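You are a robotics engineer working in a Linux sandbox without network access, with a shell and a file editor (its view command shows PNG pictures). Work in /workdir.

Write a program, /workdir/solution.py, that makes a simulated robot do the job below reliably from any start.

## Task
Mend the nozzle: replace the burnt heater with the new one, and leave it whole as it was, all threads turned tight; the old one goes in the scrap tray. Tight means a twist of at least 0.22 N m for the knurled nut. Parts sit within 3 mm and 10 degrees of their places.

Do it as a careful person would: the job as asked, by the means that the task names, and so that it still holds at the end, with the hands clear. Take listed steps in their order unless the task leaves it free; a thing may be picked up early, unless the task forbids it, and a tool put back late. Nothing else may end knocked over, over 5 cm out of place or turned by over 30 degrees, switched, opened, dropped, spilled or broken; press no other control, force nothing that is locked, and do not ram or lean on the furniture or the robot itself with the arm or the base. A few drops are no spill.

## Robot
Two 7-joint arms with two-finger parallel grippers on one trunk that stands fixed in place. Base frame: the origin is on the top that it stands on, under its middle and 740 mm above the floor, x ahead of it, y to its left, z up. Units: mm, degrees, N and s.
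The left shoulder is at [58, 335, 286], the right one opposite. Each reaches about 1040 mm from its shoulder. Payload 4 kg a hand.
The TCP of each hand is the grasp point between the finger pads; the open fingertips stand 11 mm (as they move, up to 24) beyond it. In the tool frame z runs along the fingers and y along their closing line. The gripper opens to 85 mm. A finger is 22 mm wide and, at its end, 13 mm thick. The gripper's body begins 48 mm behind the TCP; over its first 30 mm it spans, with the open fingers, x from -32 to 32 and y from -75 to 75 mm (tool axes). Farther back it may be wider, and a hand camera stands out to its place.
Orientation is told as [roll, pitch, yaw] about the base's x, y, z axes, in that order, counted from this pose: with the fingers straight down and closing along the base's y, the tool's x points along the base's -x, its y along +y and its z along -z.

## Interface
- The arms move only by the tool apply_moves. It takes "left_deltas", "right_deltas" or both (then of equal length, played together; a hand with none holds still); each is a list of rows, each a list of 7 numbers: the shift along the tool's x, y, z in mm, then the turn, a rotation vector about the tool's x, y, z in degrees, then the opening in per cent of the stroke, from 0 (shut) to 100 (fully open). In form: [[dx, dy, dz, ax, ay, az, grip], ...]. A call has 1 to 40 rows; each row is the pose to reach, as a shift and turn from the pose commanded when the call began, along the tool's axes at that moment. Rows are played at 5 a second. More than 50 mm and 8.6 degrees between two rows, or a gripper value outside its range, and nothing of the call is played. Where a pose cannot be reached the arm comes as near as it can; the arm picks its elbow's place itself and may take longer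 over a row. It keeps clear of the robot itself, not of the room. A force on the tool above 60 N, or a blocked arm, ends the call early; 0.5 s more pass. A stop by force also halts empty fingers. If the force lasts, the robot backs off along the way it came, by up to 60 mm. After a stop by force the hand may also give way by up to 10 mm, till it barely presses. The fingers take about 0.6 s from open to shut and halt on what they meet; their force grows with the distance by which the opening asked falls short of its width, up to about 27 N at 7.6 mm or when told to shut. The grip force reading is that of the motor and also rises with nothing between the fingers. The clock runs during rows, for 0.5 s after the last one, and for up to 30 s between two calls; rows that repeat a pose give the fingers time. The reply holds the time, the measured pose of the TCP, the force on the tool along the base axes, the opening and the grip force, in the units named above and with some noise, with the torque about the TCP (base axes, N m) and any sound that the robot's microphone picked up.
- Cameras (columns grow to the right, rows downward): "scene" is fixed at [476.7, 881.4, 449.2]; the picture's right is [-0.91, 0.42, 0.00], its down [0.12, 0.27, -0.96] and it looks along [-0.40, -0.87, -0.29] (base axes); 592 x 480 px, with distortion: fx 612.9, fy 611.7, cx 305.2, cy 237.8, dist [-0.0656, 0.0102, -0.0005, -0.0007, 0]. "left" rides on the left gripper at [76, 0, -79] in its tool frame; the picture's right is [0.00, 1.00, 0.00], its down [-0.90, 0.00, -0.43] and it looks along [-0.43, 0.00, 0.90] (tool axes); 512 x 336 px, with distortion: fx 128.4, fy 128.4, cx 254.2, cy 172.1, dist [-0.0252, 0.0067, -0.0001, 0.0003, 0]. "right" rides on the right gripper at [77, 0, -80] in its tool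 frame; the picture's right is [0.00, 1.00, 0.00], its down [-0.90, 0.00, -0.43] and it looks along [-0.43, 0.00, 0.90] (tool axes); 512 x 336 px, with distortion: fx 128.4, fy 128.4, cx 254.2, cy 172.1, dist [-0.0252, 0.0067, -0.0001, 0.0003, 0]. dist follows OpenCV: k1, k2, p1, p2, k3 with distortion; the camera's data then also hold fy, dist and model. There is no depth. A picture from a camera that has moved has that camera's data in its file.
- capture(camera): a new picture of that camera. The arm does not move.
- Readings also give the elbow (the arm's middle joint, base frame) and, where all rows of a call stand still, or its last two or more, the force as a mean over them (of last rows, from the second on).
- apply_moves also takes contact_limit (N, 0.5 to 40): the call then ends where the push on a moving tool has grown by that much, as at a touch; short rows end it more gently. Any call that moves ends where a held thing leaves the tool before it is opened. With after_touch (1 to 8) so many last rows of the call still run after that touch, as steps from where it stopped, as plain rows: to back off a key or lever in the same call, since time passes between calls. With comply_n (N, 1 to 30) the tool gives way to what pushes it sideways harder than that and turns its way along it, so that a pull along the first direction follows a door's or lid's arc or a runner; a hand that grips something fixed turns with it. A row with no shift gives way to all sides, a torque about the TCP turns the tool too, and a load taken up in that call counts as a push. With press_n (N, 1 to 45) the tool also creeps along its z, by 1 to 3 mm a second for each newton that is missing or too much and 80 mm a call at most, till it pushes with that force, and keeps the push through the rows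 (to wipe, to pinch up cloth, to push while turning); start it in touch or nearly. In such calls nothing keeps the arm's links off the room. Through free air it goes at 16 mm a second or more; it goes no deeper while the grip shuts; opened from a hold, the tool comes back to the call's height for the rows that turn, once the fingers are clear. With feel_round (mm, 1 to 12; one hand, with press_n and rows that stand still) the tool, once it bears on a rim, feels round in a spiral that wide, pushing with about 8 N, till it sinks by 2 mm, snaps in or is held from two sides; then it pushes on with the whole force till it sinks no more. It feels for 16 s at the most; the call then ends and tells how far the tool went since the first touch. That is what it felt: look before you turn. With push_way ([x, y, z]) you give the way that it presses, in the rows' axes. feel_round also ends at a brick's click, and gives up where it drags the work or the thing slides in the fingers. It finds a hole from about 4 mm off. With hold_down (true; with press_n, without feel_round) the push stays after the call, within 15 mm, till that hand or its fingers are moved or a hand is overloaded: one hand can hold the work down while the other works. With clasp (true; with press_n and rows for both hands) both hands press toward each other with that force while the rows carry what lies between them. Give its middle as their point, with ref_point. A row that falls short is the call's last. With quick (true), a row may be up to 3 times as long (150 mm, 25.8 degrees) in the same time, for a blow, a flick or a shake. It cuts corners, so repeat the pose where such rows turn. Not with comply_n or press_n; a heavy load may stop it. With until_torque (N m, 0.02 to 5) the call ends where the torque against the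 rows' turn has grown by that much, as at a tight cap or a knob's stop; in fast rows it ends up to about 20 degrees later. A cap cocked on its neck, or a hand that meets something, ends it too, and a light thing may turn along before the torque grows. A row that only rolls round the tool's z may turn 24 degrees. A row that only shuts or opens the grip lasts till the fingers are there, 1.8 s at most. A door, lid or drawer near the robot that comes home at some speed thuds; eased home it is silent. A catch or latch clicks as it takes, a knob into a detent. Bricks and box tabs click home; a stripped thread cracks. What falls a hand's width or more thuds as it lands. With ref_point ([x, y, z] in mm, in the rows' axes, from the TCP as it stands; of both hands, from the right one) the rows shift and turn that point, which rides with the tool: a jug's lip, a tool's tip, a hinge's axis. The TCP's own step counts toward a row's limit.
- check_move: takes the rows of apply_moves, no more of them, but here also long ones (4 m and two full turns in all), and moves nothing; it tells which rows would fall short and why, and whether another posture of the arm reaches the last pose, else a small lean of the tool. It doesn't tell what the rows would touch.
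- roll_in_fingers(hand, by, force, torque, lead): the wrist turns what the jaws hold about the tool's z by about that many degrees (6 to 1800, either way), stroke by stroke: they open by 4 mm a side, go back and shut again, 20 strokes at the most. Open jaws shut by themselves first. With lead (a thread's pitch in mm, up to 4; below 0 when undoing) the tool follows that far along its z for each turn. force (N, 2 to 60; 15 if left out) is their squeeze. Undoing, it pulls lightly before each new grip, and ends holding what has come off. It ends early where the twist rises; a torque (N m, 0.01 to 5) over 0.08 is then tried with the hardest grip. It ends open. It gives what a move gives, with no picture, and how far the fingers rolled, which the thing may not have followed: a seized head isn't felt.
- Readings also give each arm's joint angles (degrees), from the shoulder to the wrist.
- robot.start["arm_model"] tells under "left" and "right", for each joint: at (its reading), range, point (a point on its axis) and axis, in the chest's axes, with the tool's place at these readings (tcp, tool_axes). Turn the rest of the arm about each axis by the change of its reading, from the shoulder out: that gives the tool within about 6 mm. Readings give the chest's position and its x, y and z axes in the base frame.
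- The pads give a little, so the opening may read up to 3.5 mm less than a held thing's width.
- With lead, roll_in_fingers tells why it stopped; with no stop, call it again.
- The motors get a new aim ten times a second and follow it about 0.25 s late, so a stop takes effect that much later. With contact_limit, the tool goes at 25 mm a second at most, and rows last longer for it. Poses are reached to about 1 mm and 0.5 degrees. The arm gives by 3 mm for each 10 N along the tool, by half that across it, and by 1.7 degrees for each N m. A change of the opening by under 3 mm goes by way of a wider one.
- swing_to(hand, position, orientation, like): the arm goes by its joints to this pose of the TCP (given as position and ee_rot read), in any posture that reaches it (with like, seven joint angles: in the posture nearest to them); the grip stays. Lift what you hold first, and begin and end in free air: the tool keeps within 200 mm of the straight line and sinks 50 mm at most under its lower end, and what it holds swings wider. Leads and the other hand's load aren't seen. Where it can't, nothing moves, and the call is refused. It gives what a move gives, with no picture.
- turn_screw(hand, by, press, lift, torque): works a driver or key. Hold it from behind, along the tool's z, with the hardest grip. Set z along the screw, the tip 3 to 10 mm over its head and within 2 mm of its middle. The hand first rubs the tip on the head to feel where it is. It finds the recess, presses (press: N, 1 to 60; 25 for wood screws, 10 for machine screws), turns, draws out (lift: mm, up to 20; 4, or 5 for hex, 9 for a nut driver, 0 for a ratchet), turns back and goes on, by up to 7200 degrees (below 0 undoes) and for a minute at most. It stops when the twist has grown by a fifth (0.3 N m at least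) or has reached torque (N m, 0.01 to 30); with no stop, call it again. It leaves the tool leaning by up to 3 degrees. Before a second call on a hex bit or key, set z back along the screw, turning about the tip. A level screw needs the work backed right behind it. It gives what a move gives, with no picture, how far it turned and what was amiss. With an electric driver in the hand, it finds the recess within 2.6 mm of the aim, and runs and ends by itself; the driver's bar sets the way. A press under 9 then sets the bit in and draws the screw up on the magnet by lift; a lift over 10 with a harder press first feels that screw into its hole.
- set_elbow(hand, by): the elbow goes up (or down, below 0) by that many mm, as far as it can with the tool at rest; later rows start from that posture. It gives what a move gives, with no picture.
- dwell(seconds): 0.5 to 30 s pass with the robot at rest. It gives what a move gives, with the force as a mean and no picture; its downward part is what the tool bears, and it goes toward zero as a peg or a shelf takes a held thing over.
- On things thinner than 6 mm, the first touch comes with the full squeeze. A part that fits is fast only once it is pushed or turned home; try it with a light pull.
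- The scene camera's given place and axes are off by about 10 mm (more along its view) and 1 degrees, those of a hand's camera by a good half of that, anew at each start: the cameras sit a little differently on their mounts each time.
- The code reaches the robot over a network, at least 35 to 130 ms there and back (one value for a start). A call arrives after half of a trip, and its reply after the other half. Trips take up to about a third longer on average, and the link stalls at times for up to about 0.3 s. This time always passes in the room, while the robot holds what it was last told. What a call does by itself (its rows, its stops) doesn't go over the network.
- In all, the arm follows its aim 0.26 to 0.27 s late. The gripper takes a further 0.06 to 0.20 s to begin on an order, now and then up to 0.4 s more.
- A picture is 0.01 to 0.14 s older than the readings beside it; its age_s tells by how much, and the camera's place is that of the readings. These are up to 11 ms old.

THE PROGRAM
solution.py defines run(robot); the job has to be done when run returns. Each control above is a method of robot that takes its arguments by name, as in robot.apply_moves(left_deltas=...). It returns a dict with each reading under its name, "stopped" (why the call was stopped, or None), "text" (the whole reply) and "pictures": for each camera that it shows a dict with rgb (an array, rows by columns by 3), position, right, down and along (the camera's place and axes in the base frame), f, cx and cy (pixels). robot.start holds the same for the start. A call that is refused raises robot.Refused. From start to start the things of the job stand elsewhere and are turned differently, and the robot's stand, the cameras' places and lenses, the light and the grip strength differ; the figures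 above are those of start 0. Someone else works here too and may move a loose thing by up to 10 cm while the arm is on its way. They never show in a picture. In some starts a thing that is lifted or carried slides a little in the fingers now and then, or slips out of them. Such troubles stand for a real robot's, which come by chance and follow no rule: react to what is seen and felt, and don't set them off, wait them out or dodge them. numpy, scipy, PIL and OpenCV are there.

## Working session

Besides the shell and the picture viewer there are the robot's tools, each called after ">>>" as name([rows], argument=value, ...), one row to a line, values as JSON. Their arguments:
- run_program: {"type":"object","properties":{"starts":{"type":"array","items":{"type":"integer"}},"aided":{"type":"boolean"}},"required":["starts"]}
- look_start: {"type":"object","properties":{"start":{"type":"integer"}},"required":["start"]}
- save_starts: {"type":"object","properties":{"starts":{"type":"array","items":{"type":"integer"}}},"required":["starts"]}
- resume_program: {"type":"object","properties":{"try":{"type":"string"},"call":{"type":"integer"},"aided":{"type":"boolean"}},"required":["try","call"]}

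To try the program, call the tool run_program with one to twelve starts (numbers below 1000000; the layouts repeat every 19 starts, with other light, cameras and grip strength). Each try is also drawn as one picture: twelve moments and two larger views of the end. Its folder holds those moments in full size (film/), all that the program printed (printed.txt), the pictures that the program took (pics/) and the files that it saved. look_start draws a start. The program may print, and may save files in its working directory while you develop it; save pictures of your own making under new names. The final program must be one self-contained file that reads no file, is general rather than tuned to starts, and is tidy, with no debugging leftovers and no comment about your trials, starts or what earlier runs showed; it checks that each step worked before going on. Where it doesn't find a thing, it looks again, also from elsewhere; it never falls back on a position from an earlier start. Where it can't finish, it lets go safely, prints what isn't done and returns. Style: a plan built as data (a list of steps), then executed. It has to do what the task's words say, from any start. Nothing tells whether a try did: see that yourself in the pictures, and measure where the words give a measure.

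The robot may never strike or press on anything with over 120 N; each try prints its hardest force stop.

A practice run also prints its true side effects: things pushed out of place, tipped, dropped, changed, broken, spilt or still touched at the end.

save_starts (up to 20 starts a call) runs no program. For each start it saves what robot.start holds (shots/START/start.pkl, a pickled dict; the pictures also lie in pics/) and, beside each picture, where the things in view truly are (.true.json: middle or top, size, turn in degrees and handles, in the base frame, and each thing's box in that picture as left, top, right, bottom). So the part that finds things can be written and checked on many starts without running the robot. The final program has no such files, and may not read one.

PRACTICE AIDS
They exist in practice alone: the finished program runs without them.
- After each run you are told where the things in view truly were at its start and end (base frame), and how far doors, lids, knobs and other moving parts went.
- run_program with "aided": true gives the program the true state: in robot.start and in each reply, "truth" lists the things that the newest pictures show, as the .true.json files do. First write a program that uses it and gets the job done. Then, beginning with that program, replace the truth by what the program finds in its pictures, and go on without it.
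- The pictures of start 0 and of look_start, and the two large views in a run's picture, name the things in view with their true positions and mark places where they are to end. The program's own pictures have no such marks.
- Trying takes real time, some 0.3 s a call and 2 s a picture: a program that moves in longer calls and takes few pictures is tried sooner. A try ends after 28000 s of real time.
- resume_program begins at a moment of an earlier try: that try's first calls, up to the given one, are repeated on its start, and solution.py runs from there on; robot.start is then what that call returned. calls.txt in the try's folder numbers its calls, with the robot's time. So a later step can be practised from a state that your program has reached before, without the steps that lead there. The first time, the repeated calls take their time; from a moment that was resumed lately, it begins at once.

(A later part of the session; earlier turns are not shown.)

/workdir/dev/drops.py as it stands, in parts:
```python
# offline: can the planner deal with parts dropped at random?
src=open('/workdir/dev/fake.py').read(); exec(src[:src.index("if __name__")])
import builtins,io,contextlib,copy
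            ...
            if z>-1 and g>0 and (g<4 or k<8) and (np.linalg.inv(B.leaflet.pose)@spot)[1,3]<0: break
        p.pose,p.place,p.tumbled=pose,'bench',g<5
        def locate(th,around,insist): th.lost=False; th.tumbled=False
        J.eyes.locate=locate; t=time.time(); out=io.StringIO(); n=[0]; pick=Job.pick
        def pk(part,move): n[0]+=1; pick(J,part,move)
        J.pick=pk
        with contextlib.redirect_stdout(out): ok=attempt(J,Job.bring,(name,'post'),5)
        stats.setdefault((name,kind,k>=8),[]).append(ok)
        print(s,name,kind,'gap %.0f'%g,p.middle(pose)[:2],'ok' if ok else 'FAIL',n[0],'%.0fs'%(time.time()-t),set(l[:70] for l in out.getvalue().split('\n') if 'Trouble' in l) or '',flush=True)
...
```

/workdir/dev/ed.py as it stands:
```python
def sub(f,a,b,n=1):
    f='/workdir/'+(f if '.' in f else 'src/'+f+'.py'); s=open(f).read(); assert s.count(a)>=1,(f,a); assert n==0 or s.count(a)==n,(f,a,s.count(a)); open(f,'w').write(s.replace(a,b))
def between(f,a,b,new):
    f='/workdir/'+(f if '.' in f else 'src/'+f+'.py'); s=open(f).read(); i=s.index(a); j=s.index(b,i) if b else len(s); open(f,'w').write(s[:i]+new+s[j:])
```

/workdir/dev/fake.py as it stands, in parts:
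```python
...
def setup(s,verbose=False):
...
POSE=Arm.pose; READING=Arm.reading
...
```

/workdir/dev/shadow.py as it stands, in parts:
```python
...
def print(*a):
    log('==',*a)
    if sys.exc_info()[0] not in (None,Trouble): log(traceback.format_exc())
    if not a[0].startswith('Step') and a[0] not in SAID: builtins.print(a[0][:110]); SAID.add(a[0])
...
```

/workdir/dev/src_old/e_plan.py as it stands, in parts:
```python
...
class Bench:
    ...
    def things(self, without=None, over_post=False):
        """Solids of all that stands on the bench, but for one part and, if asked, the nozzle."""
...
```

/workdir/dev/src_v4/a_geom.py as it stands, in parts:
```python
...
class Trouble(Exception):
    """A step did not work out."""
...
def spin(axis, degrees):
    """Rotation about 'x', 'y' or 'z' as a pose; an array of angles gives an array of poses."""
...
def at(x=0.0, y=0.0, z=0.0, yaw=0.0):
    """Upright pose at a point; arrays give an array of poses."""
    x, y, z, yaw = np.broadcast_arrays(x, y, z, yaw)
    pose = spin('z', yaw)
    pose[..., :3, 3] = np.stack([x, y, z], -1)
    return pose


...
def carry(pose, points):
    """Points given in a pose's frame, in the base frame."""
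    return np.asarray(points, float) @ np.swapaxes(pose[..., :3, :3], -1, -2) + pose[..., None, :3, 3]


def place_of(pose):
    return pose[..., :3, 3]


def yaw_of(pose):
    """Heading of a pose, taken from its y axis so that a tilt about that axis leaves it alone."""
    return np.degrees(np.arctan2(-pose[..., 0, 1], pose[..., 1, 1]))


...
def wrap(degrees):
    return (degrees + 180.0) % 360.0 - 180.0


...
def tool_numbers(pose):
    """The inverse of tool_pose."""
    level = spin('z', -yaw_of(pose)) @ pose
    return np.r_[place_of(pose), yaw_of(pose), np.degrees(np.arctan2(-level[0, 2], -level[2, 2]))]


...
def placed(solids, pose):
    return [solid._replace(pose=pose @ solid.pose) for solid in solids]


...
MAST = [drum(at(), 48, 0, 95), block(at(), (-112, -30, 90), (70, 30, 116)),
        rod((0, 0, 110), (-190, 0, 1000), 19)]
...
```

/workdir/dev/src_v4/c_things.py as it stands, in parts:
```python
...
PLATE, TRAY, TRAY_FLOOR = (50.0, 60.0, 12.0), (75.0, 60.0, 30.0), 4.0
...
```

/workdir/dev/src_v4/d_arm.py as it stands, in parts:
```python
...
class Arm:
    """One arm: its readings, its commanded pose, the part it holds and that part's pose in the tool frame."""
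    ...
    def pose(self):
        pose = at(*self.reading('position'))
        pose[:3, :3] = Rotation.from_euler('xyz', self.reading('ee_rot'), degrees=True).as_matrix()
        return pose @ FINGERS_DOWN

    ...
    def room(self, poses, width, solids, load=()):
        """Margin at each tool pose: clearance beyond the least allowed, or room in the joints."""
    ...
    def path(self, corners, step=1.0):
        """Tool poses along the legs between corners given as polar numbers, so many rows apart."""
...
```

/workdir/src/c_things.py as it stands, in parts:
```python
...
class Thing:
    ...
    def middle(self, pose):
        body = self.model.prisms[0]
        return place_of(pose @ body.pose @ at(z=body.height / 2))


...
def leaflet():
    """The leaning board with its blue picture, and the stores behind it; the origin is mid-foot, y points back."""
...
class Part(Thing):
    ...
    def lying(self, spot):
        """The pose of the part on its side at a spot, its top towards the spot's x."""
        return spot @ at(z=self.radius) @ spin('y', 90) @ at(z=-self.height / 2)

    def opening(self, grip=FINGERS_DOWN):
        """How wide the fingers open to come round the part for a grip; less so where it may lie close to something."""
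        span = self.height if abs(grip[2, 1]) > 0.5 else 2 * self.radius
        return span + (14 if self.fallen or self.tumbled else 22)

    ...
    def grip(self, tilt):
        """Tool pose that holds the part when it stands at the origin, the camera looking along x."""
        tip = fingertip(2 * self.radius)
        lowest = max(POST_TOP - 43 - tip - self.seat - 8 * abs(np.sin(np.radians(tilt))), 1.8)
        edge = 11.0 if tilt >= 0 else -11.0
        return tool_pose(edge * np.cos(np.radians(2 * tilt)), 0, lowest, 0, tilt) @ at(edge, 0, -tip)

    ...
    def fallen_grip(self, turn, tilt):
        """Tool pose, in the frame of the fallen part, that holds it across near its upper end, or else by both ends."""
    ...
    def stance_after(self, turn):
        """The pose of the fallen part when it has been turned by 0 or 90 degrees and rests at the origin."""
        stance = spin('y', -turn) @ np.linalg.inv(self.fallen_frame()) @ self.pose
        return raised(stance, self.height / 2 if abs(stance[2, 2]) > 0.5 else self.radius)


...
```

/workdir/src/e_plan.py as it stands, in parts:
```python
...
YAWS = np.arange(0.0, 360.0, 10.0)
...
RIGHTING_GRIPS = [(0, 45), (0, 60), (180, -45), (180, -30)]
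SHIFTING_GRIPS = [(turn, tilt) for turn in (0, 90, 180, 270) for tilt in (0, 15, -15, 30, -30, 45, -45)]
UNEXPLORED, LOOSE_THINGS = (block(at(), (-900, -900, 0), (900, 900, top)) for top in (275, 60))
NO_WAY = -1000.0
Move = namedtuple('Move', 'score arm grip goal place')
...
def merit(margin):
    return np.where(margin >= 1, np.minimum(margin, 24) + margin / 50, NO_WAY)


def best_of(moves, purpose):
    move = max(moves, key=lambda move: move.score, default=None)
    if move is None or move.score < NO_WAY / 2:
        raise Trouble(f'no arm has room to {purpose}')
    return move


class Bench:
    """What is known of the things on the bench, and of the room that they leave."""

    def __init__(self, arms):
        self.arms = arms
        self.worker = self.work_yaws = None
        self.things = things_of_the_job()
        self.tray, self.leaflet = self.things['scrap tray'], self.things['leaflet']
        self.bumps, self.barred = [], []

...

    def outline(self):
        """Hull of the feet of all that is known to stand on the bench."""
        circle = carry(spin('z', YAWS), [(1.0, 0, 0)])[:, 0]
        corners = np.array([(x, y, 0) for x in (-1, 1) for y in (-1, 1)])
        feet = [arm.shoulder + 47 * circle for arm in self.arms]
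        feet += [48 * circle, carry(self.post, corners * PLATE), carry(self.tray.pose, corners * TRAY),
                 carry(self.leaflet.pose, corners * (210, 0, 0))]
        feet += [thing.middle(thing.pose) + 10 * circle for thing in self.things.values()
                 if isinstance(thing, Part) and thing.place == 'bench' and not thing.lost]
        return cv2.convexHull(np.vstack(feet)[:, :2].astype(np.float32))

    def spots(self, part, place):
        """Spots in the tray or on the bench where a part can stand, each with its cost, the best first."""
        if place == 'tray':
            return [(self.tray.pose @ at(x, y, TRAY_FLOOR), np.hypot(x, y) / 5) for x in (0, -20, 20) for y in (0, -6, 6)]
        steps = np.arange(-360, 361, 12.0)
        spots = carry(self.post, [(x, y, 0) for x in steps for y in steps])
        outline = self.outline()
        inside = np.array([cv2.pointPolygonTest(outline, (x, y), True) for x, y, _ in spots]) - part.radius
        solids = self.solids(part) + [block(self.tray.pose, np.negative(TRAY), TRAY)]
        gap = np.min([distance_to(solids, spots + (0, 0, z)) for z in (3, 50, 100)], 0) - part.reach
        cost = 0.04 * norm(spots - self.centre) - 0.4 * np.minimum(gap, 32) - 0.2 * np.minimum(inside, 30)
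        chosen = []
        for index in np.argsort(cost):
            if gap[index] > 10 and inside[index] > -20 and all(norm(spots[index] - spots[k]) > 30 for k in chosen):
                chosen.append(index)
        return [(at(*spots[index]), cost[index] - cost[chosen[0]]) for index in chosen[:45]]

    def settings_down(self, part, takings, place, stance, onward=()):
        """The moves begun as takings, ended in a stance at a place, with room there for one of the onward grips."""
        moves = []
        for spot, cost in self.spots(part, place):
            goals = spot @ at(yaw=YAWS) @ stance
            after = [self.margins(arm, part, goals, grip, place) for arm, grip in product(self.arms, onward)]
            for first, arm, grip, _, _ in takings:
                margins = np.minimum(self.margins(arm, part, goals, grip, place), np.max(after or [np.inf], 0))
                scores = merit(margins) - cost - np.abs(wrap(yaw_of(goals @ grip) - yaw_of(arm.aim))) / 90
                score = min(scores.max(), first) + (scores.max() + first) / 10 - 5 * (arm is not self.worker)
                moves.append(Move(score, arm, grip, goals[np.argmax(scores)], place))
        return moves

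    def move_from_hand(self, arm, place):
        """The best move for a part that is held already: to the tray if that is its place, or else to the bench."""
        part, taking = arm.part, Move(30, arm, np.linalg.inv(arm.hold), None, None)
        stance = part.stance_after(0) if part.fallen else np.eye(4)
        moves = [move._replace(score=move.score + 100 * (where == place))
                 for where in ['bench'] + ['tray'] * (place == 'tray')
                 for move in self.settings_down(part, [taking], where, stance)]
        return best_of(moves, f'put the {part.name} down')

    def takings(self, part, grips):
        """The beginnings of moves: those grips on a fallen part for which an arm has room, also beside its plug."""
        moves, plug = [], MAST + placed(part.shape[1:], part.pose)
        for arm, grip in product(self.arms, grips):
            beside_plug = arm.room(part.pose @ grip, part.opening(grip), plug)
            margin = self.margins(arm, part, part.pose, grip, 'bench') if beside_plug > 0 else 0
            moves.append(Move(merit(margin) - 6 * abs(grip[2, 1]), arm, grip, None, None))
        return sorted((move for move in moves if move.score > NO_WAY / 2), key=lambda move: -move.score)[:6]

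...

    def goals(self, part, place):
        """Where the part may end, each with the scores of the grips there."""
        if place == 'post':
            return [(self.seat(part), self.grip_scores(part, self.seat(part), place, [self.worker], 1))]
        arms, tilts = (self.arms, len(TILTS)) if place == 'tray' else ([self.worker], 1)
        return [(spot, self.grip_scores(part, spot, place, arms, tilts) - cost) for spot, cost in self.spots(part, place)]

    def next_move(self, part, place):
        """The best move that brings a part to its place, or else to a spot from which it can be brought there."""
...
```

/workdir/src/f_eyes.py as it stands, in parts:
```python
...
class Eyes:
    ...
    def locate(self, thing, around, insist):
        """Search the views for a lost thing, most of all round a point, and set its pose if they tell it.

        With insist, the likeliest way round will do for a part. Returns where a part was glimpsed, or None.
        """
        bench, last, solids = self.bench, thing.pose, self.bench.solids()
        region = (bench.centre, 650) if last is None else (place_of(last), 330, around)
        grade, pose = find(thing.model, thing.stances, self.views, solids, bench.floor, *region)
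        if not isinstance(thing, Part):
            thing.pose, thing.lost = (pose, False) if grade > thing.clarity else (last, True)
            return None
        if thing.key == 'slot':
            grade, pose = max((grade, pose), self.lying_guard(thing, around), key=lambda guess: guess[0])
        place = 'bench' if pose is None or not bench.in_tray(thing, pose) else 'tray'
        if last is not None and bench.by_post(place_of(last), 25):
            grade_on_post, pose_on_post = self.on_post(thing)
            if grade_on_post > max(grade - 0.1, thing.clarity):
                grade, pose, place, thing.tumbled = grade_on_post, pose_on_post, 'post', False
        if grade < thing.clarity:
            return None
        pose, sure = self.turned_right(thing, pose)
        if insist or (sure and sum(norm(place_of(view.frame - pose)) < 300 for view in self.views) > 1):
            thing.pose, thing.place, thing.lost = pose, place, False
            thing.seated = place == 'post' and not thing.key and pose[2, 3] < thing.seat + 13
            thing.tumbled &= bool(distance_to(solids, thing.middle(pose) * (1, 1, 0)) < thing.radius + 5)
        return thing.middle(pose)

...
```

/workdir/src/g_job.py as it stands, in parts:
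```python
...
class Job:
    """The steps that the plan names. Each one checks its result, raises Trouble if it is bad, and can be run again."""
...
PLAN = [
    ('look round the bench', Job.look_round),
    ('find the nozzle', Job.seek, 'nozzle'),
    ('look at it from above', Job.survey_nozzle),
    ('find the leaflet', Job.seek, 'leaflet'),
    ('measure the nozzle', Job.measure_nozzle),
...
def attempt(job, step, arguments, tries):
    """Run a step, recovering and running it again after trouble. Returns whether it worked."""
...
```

```bash
cd /workdir && pkill -f drops.py; cat dev/map.py | head -40; cat > dev/t.py <<'EOF'
src=open('/workdir/dev/fake.py').read(); exec(src[:src.index("if __name__")])
import io,contextlib
for s,xy in((11,(97,45)),(2,(222,-96))):
    Arm.pose=POSE; J,r=setup(s); B=J.bench
    with contextlib.redirect_stdout(io.StringIO()):
        for title,step,*args in PLAN[1:11]: attempt(J,step,args,4)
    print({n:place_of(t.pose) for n,t in B.things.items()})
    p=B.things['guard']; p.pose=p.lying(at(*xy,0,30))
    print('spots',[(place_of(s)[:2].tolist(),round(c)) for s,c in B.spots(p,'bench')])
    for k in range(3):
        righting=[p.fallen_grip(*g) for g in RIGHTING_GRIPS]; T=B.takings(p,righting); print('takings',[(t.arm.name,round(float(t.score))) for t in T])
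        print('downs',sorted([round(float(m.score)) for m in B.settings_down(p,T,'bench',p.stance_after(90))])[::-1][:8])
        m=B.next_move(p,'post'); print(m.arm.name,m.score,tool_numbers(p.pose@m.grip),tool_numbers(m.goal@m.grip),m.goal[2,2]); p.pose=m.goal
EOF
python dev/t.py
```

```text
# top view of a layout with spots
def drawmap(J,extra=(),out='/tmp/m.png',sc=0.9):
    B=J.bench; xs,ys=np.meshgrid(np.arange(520,-380,-3.),np.arange(560,-560,-3.),indexing='ij'); im=np.full(xs.shape+(3,),255,np.uint8)
    for z,c in((250,(220,220,255)),(100,(180,180,255)),(3,(90,90,90))):
        im[distance_to(B.solids(),np.stack([xs,ys,0*xs+z],-1))<0]=c
    im=Image.fromarray(im).resize((xs.shape[1]*2,xs.shape[0]*2)); d=ImageDraw.Draw(im); f=lambda p:((560-p[1])/1.5,(520-p[0])/1.5)
    H=B.outline()[:,0]; d.line([f(p) for p in list(H)+[H[0]]],fill=(0,160,0))
    for p,c,t in extra: x,y=f(p); d.ellipse([x-3,y-3,x+3,y+3],fill=c); d.text((x+4,y-4),t,fill=c)
    return im
{'nozzle': array([ 120., -100.,    0.]), 'scrap tray': array([100., 180.,   0.]), 'leaflet': array([ 251., -205.,    0.]), 'nut': array([ 192., -244.,    0.]), 'ring': array([  12., -148.,    0.]), 'guard': array([132.,  20.,   0.]), 'burnt heater': array([100., 180.,   4.]), 'new heater': array([  97., -226.,    0.])}
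spots [([132.0, 20.0], 0), ([156.0, 44.0], 4), ([168.00000000000003, -316.0], 4), ([204.00000000000003, -328.0], 5), ([119.99999999999999, 56.0], 6), ([180.00000000000003, -352.0], 9), ([24.000000000000014, -232.0], 9), ([228.00000000000003, -352.0], 9), ([71.99999999999997, 68.0], 10), ([228.00000000000003, -304.0], 11), ([144.00000000000003, -292.0], 12), ([192.0, 56.0], 13), ([204.00000000000003, -376.0], 14), ([144.00000000000003, -340.0], 15), ([156.00000000000003, -376.0], 15), ([-12.0, -88.00000000000001], 15), ([-12.000000000000028, 103.99999999999997], 16), ([-12.000000000000028, 139.99999999999997], 18), ([240.00000000000003, -388.0], 19), ([-2.842170943040401e-14, 176.0], 23), ([-4.263256414560601e-14, 212.0], 24)]
takings [('left', 4), ('right', 4)]
downs [-24, -29, -1100, -1104, -1104, -1105, -1105, -1106]
left 4.905002330986813 [ 117.   57.   37. -150.  -30.] [ 188. -330.   37. -110.  -30.] 6.123233995736766e-17
takings [('left', 19), ('right', 1)]
downs [-10, -15, -22, -25, -1098, -1102, -1103, -1104]
left 11.91000526555791 [ 188. -330.   37.   70.   30.] [ 188. -330.   37.   70.   30.] 6.123233995736766e-17
takings [('left', 19), ('right', 1)]
downs [-10, -15, -22, -25, -1098, -1102, -1103, -1104]
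left 11.91000526555791 [ 188. -330.   37.   70.   30.] [ 188. -330.   37.   70.   30.] 6.123233995736766e-17
{'nozzle': array([ 170., -250.,    0.]), 'scrap tray': array([150.,  30.,   0.]), 'leaflet': array([ 291., -263.,    0.]), 'nut': array([ 170., -130.,    0.]), 'ring': array([  86., -142.,    0.]), 'guard': array([230., -94.,   0.]), 'burnt heater': array([150.,  30.,   4.]), 'new heater': array([  66., -496.,    0.])}
spots [([62.0, -226.0], 0), ([170.00000000000003, -370.0], 0), ([206.0, -370.0], 0), ([146.00000000000003, -394.0], 1), ([182.00000000000003, -406.0], 1), ([230.0, -394.0], 2), ([122.00000000000003, -418.0], 2), ([158.00000000000003, -430.0], 2), ([206.00000000000003, -430.0], 3), ([229.99999999999997, -94.0], 5), ([26.0, -202.0], 5), ([230.0, -142.0], 6), ([134.00000000000003, -454.0], 6), ([242.0, -358.0], 7), ([25.99999999999997, -94.00000000000003], 7), ([182.00000000000003, -454.0], 8), ([86.00000000000003, -430.0], 9), ([26.0, -238.00000000000003], 9), ([242.00000000000003, -430.0], 9), ([1.9999999999999716, -118.00000000000003], 9), ([2.0, -154.0], 10), ([121.99999999999997, -82.0], 10), ([61.999999999999986, -82.0], 11), ([37.99999999999997, 98.0], 11), ([218.00000000000003, -466.0], 12), ([158.00000000000003, -478.0], 13), ([241.99999999999997, -58.0], 14), ([1.9999999999999432, 110.0], 16), ([50.00000000000003, -430.0], 17), ([-22.00000000000003, -94.00000000000003], 18), ([253.99999999999997, -10.0], 19), ([-22.00000000000003, 86.0], 27)]
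takings []
downs []
left 17.20423170662556 [222. -96.  55. 120.  -0.] [   3. -118.   55.   70.   -0.] 6.123233995736766e-17
takings [('left', 24), ('left', 8), ('left', 2)]
downs [11, 11, 11, 11, 11, 10, 10, 9]
left 11.416712878943095 [  27. -127.   35.  160.  -45.] [ 188. -399.   57.   50.   45.] 0.9999999999999999
takings [('right', 20), ('right', 6)]
downs [-1103, -1103, -1103, -1104, -1104, -1104, -1105, -1105]
left 1.6776571777672409 [ 185. -403.   60.   50.   15.] [231. -90.  59.  70.  15.] 1.0
```

```bash
cd /workdir && cat > dev/t.py <<'EOF'
from ed import *
between('e_plan','    def settings_down','    def move_from_hand','''    def settings_down(self, part, takings, place, stance, onward=None):
        """The moves begun as takings, ended in a stance at a place, with room there for one of the onward takings."""
        moves = []
        for spot, cost in self.spots(part, place) if takings else []:
            goals, after = spot @ at(yaw=YAWS) @ stance, np.inf
            if onward is not None:
                after = np.max([self.margins(arm, part, goals, grip, place) for _, arm, grip, *_ in onward], 0)
            for first, arm, grip, *_ in takings:
                margins = np.minimum(self.margins(arm, part, goals, grip, place), after)
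                scores = merit(margins) - cost - np.abs(wrap(yaw_of(goals @ grip) - yaw_of(arm.aim))) / 90
                score = min(scores.max(), first) + (scores.max() + first) / 10 - 5 * (arm is not self.worker)
                moves.append(Move(score, arm, grip, goals[np.argmax(scores)], place))
        return feasible(moves)

''')
between('e_plan','    def takings','    def goals','''    def takings(self, part, moves):
        """Those of the moves for which the arm has room to take a fallen part, also beside its plug; the best first."""
        takings, plug = [], MAST + placed(part.shape[1:], part.pose)
        for _, arm, grip, *_ in moves:
            if arm.room(part.pose @ grip, part.opening(grip), plug) > 0:
                score = merit(self.margins(arm, part, part.pose, grip, 'bench')) - 6 * abs(grip[2, 1])
                takings.append(Move(score, arm, grip, None, None))
        return sorted(feasible(takings), key=lambda move: -move.score)[:6]

    def righting_move(self, part, place):
        """The best move for a fallen part: into the tray if that is its place, towards standing, or to more room."""
        def begun(grips):
            return [Move(0, arm, part.fallen_grip(*grip), None, None) for arm, grip in product(self.arms, grips)]

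        turns = range(0, 360, 30 if part.pose[2, 2] < -0.5 else 90)
        shifting = self.takings(part, begun(product(turns, SHIFTING_TILTS)))
        righting = [move for move in begun(RIGHTING_GRIPS)
                    if self.settings_down(part, [move], 'bench', part.stance_after(90))]
        moves = self.settings_down(part, shifting, 'tray', part.stance_after(0)) if place == 'tray' else []
        moves = moves or self.settings_down(part, self.takings(part, righting), 'bench', part.stance_after(90))
        moves = moves or righting and self.settings_down(part, shifting, 'bench', part.stance_after(0), righting)
        return best_of(moves, f'stand the {part.name} up')

''')
sub('e_plan',"SHIFTING_GRIPS = [(turn, tilt) for turn in (0, 90, 180, 270) for tilt in (0, 15, -15, 30, -30, 45, -45)]","SHIFTING_TILTS = (0, 15, -15, 30, -30, 45, -45, 60)")
between('e_plan','def best_of','class Bench','''def feasible(moves):
    return [move for move in moves if move.score > NO_WAY / 2]


def best_of(moves, purpose):
    if not feasible(moves):
        raise Trouble(f'no arm has room to {purpose}')
    return max(moves, key=lambda move: move.score)


''')
sub('dev/drops.py',"ok=attempt(J,Job.bring,(name,'post'),5)","ok=attempt(J,Job.bring,(name,'post'),2)")
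sub('dev/drops.py',"p.pose,p.place,p.tumbled=pose,'bench',g<5","p.pose,p.place,p.tumbled=pose,'bench',g<5; pose0=pose")
sub('dev/drops.py',"        stats.setdefault(","        if not ok: pickle.dump((s,name,pose0,p.pose,g),open('/tmp/drop_%d_%d.pkl'%(s,k),'wb'))\n        stats.setdefault(")
EOF
python dev/t.py; rm -f /tmp/drop_*; export OMP_NUM_THREADS=1; (timeout 570 python dev/drops.py 0 0 2 8 13 16 > /tmp/d0.txt 2>&1 &); timeout 570 python dev/drops.py 1 1 6 11 12 18 > /tmp/d1.txt 2>&1; grep -h -E "FAIL|^\(" /tmp/d0.txt /tmp/d1.txt; wc -l /tmp/d?.txt
```

```text
0 new heater down gap 0 [ 8. 68.] FAIL 0 1s {'Trouble: no arm has room to stand the new heater up.'}
0 nut up gap 3 [-75. 262.] FAIL 0 5s {'Trouble: no arm has room to bring the nut to the bench.'}
0 new heater down gap 1 [170. -40.] FAIL 1 2s {'Trouble: no arm has room to stand the new heater up.'}
8 guard lying gap 1 [107. 389.] FAIL 0 6s {'Trouble: no arm has room to stand the guard up.'}
13 new heater lying gap 4 [ -8. 123.] FAIL 0 2s {'Trouble: no arm has room to stand the new heater up.'}
13 ring up gap 2 [128. 298.] FAIL 0 5s {'Trouble: no arm has room to bring the ring to the bench.'}
1 new heater down gap 3 [  55. -245.] FAIL 0 1s {'Trouble: no arm has room to stand the new heater up.'}
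6 nut up gap 7 [-50. 258.] FAIL 0 5s {'Trouble: no arm has room to bring the nut to the post.'}
6 guard up gap 0 [116. 377.] FAIL 0 4s {'Trouble: no arm has room to bring the guard to the bench.'}
6 guard lying gap 3 [-53.  82.] FAIL 0 3s {'Trouble: no arm has room to stand the guard up.'}
11 ring up gap 2 [ 34. -68.] FAIL 0 3s {'Trouble: no arm has room to bring the ring to the bench.'}
11 new heater down gap 20 [  72. -201.] FAIL 2 3s {'Trouble: no arm has room to stand the new heater up.'}
11 new heater lying gap 1 [59. 36.] FAIL 0 1s {'Trouble: no arm has room to stand the new heater up.'}
11 ring up gap 2 [ 42. -84.] FAIL 0 3s {'Trouble: no arm has room to bring the ring to the bench.'}
11 new heater down gap 1 [65. 30.] FAIL 0 1s {'Trouble: no arm has room to stand the new heater up.'}
12 new heater lying gap 53 [202. 254.] FAIL 1 2s {'Trouble: no arm has room to bring the new heater to the post.'}
12 ring up gap 5 [-27. 317.] FAIL 0 2s {'Trouble: no arm has room to bring the ring to the post.'}
12 new heater down gap 27 [151. 252.] FAIL 4 7s {'Trouble: no arm has room to bring the new heater to the post.'}
12 guard lying gap 1 [81.  0.] FAIL 0 2s {'Trouble: no arm has room to stand the guard up.'}
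12 new heater lying gap 1 [-28. 308.] FAIL 0 1s {'Trouble: no arm has room to stand the new heater up.'}
12 nut up gap 1 [ 18. 276.] FAIL 0 5s {'Trouble: no arm has room to bring the nut to the bench.'}
12 new heater down gap 3 [24. 67.] FAIL 0 1s {'Trouble: no arm has room to stand the new heater up.'}
('guard', 'lying', False) 10 10
('guard', 'lying', True) 8 10
('guard', 'up', False) 5 5
('guard', 'up', True) 4 5
('new heater', 'down', False) 3 5
('new heater', 'down', True) 2 5
('new heater', 'lying', False) 4 5
('new heater', 'lying', True) 3 5
('new heater', 'up', False) 5 5
('new heater', 'up', True) 5 5
('nut', 'up', False) 4 5
('nut', 'up', True) 4 5
('ring', 'up', False) 3 5
('ring', 'up', True) 4 5
  64 /tmp/d0.txt
  94 /tmp/d1.txt
 158 total
```

```bash
cd /workdir && cat > dev/t.py <<'EOF'
from ed import *
sub('e_plan',"self.bumps, self.barred = [], []","self.bumps, self.barred, self.ground = [], [], []")
between('e_plan','    def outline','    def spots','''    def outline(self):
        """Hull of the feet of all that is known to stand, or to have stood, on the bench."""
        circle = carry(spin('z', YAWS), [(1.0, 0, 0)])[:, 0]
        corners = np.array([(x, y, 0) for x in (-1, 1) for y in (-1, 1)])
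        feet = [arm.shoulder + 47 * circle for arm in self.arms] + [point + 10 * circle for point in self.ground]
        feet += [48 * circle, carry(self.post, corners * PLATE), carry(self.tray.pose, corners * TRAY),
                 carry(self.leaflet.pose, corners * (210, 0, 0))]
        return cv2.convexHull(np.vstack(feet)[:, :2].astype(np.float32))

''')
sub('f_eyes','''            thing.seated = place''','''            bench.ground.append(thing.middle(pose))
            thing.seated = place''')
sub('dev/fake.py',"th.lost=False\n","th.lost=False; J.bench.ground+=[th.middle(th.pose)]*isinstance(th,Part)\n")
sub('e_plan','''        moves = moves or self.settings_down(part, self.takings(part, righting), 'bench', part.stance_after(90))
''','''        if not moves:
            turning = self.settings_down(part, self.takings(part, righting), 'bench', part.stance_after(90))
            turning = sorted(turning, key=lambda move: -move.score)[:6]
            moves = list(islice((move for move in turning if self.leads_on(part, move, place)), 1))
''')
sub('e_plan','''    def goals(self''','''    def leads_on(self, part, move, place):
        """Whether a further move towards its place can be found for a part after this one."""
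        pose, part.pose = part.pose, move.goal
        try:
            return bool(self.next_move(part, place))
        except Trouble:
            return False
        finally:
            part.pose = pose

    def goals(self''')
sub('dev/drops.py',"p.pose,p.place,p.tumbled=pose,'bench',g<5; pose0=pose","p.pose,p.place,p.tumbled=pose,'bench',g<5; pose0=pose; B.ground=B.ground[:1]+[p.middle(pose)]\n        if os.environ.get('ONLY') and not os.path.exists('/tmp/drop_%d_%d.pkl'%(s,k)): continue")
EOF
python dev/t.py; export OMP_NUM_THREADS=1 ONLY=1; (timeout 570 python dev/drops.py 0 0 2 8 13 16 > /tmp/d0.txt 2>&1 &); timeout 570 python dev/drops.py 1 1 6 11 12 18 > /tmp/d1.txt 2>&1; cat /tmp/d0.txt /tmp/d1.txt | grep -v "^("
```

```text
grep: (standard input): binary file matches
```

```bash
cd /workdir && wc -l src/*.py && grep -a "" /tmp/d0.txt | tail -40 && grep -a "" /tmp/d1.txt | tail -40; ps aux | grep python | head
```

```text
  211 src/a_geom.py
  226 src/b_vision.py
  133 src/c_things.py
  235 src/d_arm.py
  261 src/e_plan.py
  161 src/f_eyes.py
  387 src/g_job.py
 1614 total
0 new heater down gap 0 [ 8. 68.] FAIL 0 2s {'Trouble: no arm has room to stand the new heater up.'}
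0 nut up gap 3 [-75. 262.] FAIL 0 8s {'Trouble: no arm has room to bring the nut to the bench.'}
0 new heater down gap 1 [170. -40.] ok 5 10s 
8 guard lying gap 1 [107. 389.] FAIL 0 10s {'Trouble: no arm has room to stand the guard up.'}
13 new heater lying gap 4 [ -8. 123.] FAIL 0 3s {'Trouble: no arm has room to stand the new heater up.'}
13 ring up gap 2 [128. 298.] FAIL 0 7s {'Trouble: no arm has room to bring the ring to the bench.'}
16 guard lying gap 49 [-103.  207.] FAIL 3 31s {'Trouble: the right arm did not get there: there is no clear way.'}
16 new heater lying gap 9 [ 54. -62.] FAIL 0 5s {'Trouble: no arm has room to stand the new heater up.'}
16 guard up gap 0 [-183.   82.] FAIL 2 16s {'Trouble: the right arm did not get there: there is no clear way.', 'Trouble: the left arm did not get there: there is no clear way.'}
16 ring up gap 1 [-60. -44.] FAIL 0 7s {'Trouble: no arm has room to bring the ring to the bench.'}
16 guard lying gap 43 [-125.  269.] ok 4 21s {'Trouble: the right arm did not get there: there is no clear way.'}
16 new heater down gap 33 [-78.  93.] FAIL 5 29s {'Trouble: the right arm did not get there: there is no clear way.'}
16 guard lying gap 2 [156. 223.] FAIL 2 29s {'Trouble: the left arm did not get there: there is no clear way.'}
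16 new heater lying gap 3 [159. 129.] ok 2 3s 
16 guard up gap 1 [107. 133.] ok 2 7s {'Trouble: the right arm did not get there: there is no clear way.'}
16 ring up gap 1 [-177.   63.] FAIL 1 17s {'Trouble: the left arm did not get there: there is no clear way.', 'Trouble: no arm has room to bring the ring to the bench.'}
16 nut up gap 1 [ 24. 273.] FAIL 0 11s {'Trouble: no arm has room to bring the nut to the bench.'}
16 new heater up gap 0 [-44.  53.] FAIL 0 5s {'Trouble: no arm has room to bring the new heater to the bench.'}
16 guard lying gap 4 [143.  28.] FAIL 3 16s {'Trouble: the right arm did not get there: there is no clear way.'}
1 new heater down gap 3 [  55. -245.] FAIL 0 3s {'Trouble: no arm has room to stand the new heater up.'}
6 nut up gap 7 [-50. 258.] FAIL 0 9s {'Trouble: no arm has room to bring the nut to the post.'}
6 guard up gap 0 [116. 377.] FAIL 0 7s {'Trouble: no arm has room to bring the guard to the bench.'}
6 guard lying gap 3 [-53.  82.] FAIL 0 4s {'Trouble: no arm has room to stand the guard up.'}
11 ring up gap 2 [ 34. -68.] FAIL 0 5s {'Trouble: no arm has room to bring the ring to the bench.'}
11 new heater down gap 20 [  72. -201.] ok 6 18s 
11 new heater lying gap 1 [59. 36.] FAIL 0 2s {'Trouble: no arm has room to stand the new heater up.'}
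11 ring up gap 2 [ 42. -84.] FAIL 0 5s {'Trouble: no arm has room to bring the ring to the bench.'}
11 new heater down gap 1 [65. 30.] FAIL 0 2s {'Trouble: no arm has room to stand the new heater up.'}
12 new heater lying gap 53 [202. 254.] ok 3 5s 
12 ring up gap 5 [-27. 317.] FAIL 0 4s {'Trouble: no arm has room to bring the ring to the post.'}
12 new heater down gap 27 [151. 252.] ok 5 9s 
12 guard lying gap 1 [81.  0.] FAIL 0 2s {'Trouble: no arm has room to stand the guard up.'}
12 new heater lying gap 1 [-28. 308.] FAIL 0 2s {'Trouble: no arm has room to stand the new heater up.'}
12 nut up gap 1 [ 18. 276.] FAIL 0 8s {'Trouble: no arm has room to bring the nut to the bench.'}
12 new heater down gap 3 [24. 67.] FAIL 0 2s {'Trouble: no arm has room to stand the new heater up.'}
('guard', 'lying', True) 0 2
('guard', 'up', True) 0 1
('new heater', 'down', False) 2 2
('new heater', 'down', True) 0 3
('new heater', 'lying', False) 1 1
('new heater', 'lying', True) 0 2
('nut', 'up', False) 0 1
('nut', 'up', True) 0 1
('ring', 'up', False) 0 2
('ring', 'up', True) 0 1
agent     2095  0.0  0.0   7696  3240 ?        S    17:29   0:00 timeout 570 python dev/drops.py 0 0 2 8 13 16
agent     2118  0.0  0.0   7696  3180 ?        S    17:35   0:00 timeout 570 python dev/drops.py 0 0 2 8 13 16
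agent     2255  0.0  0.0   4320  2624 ?        S    17:38   0:00 grep python
```

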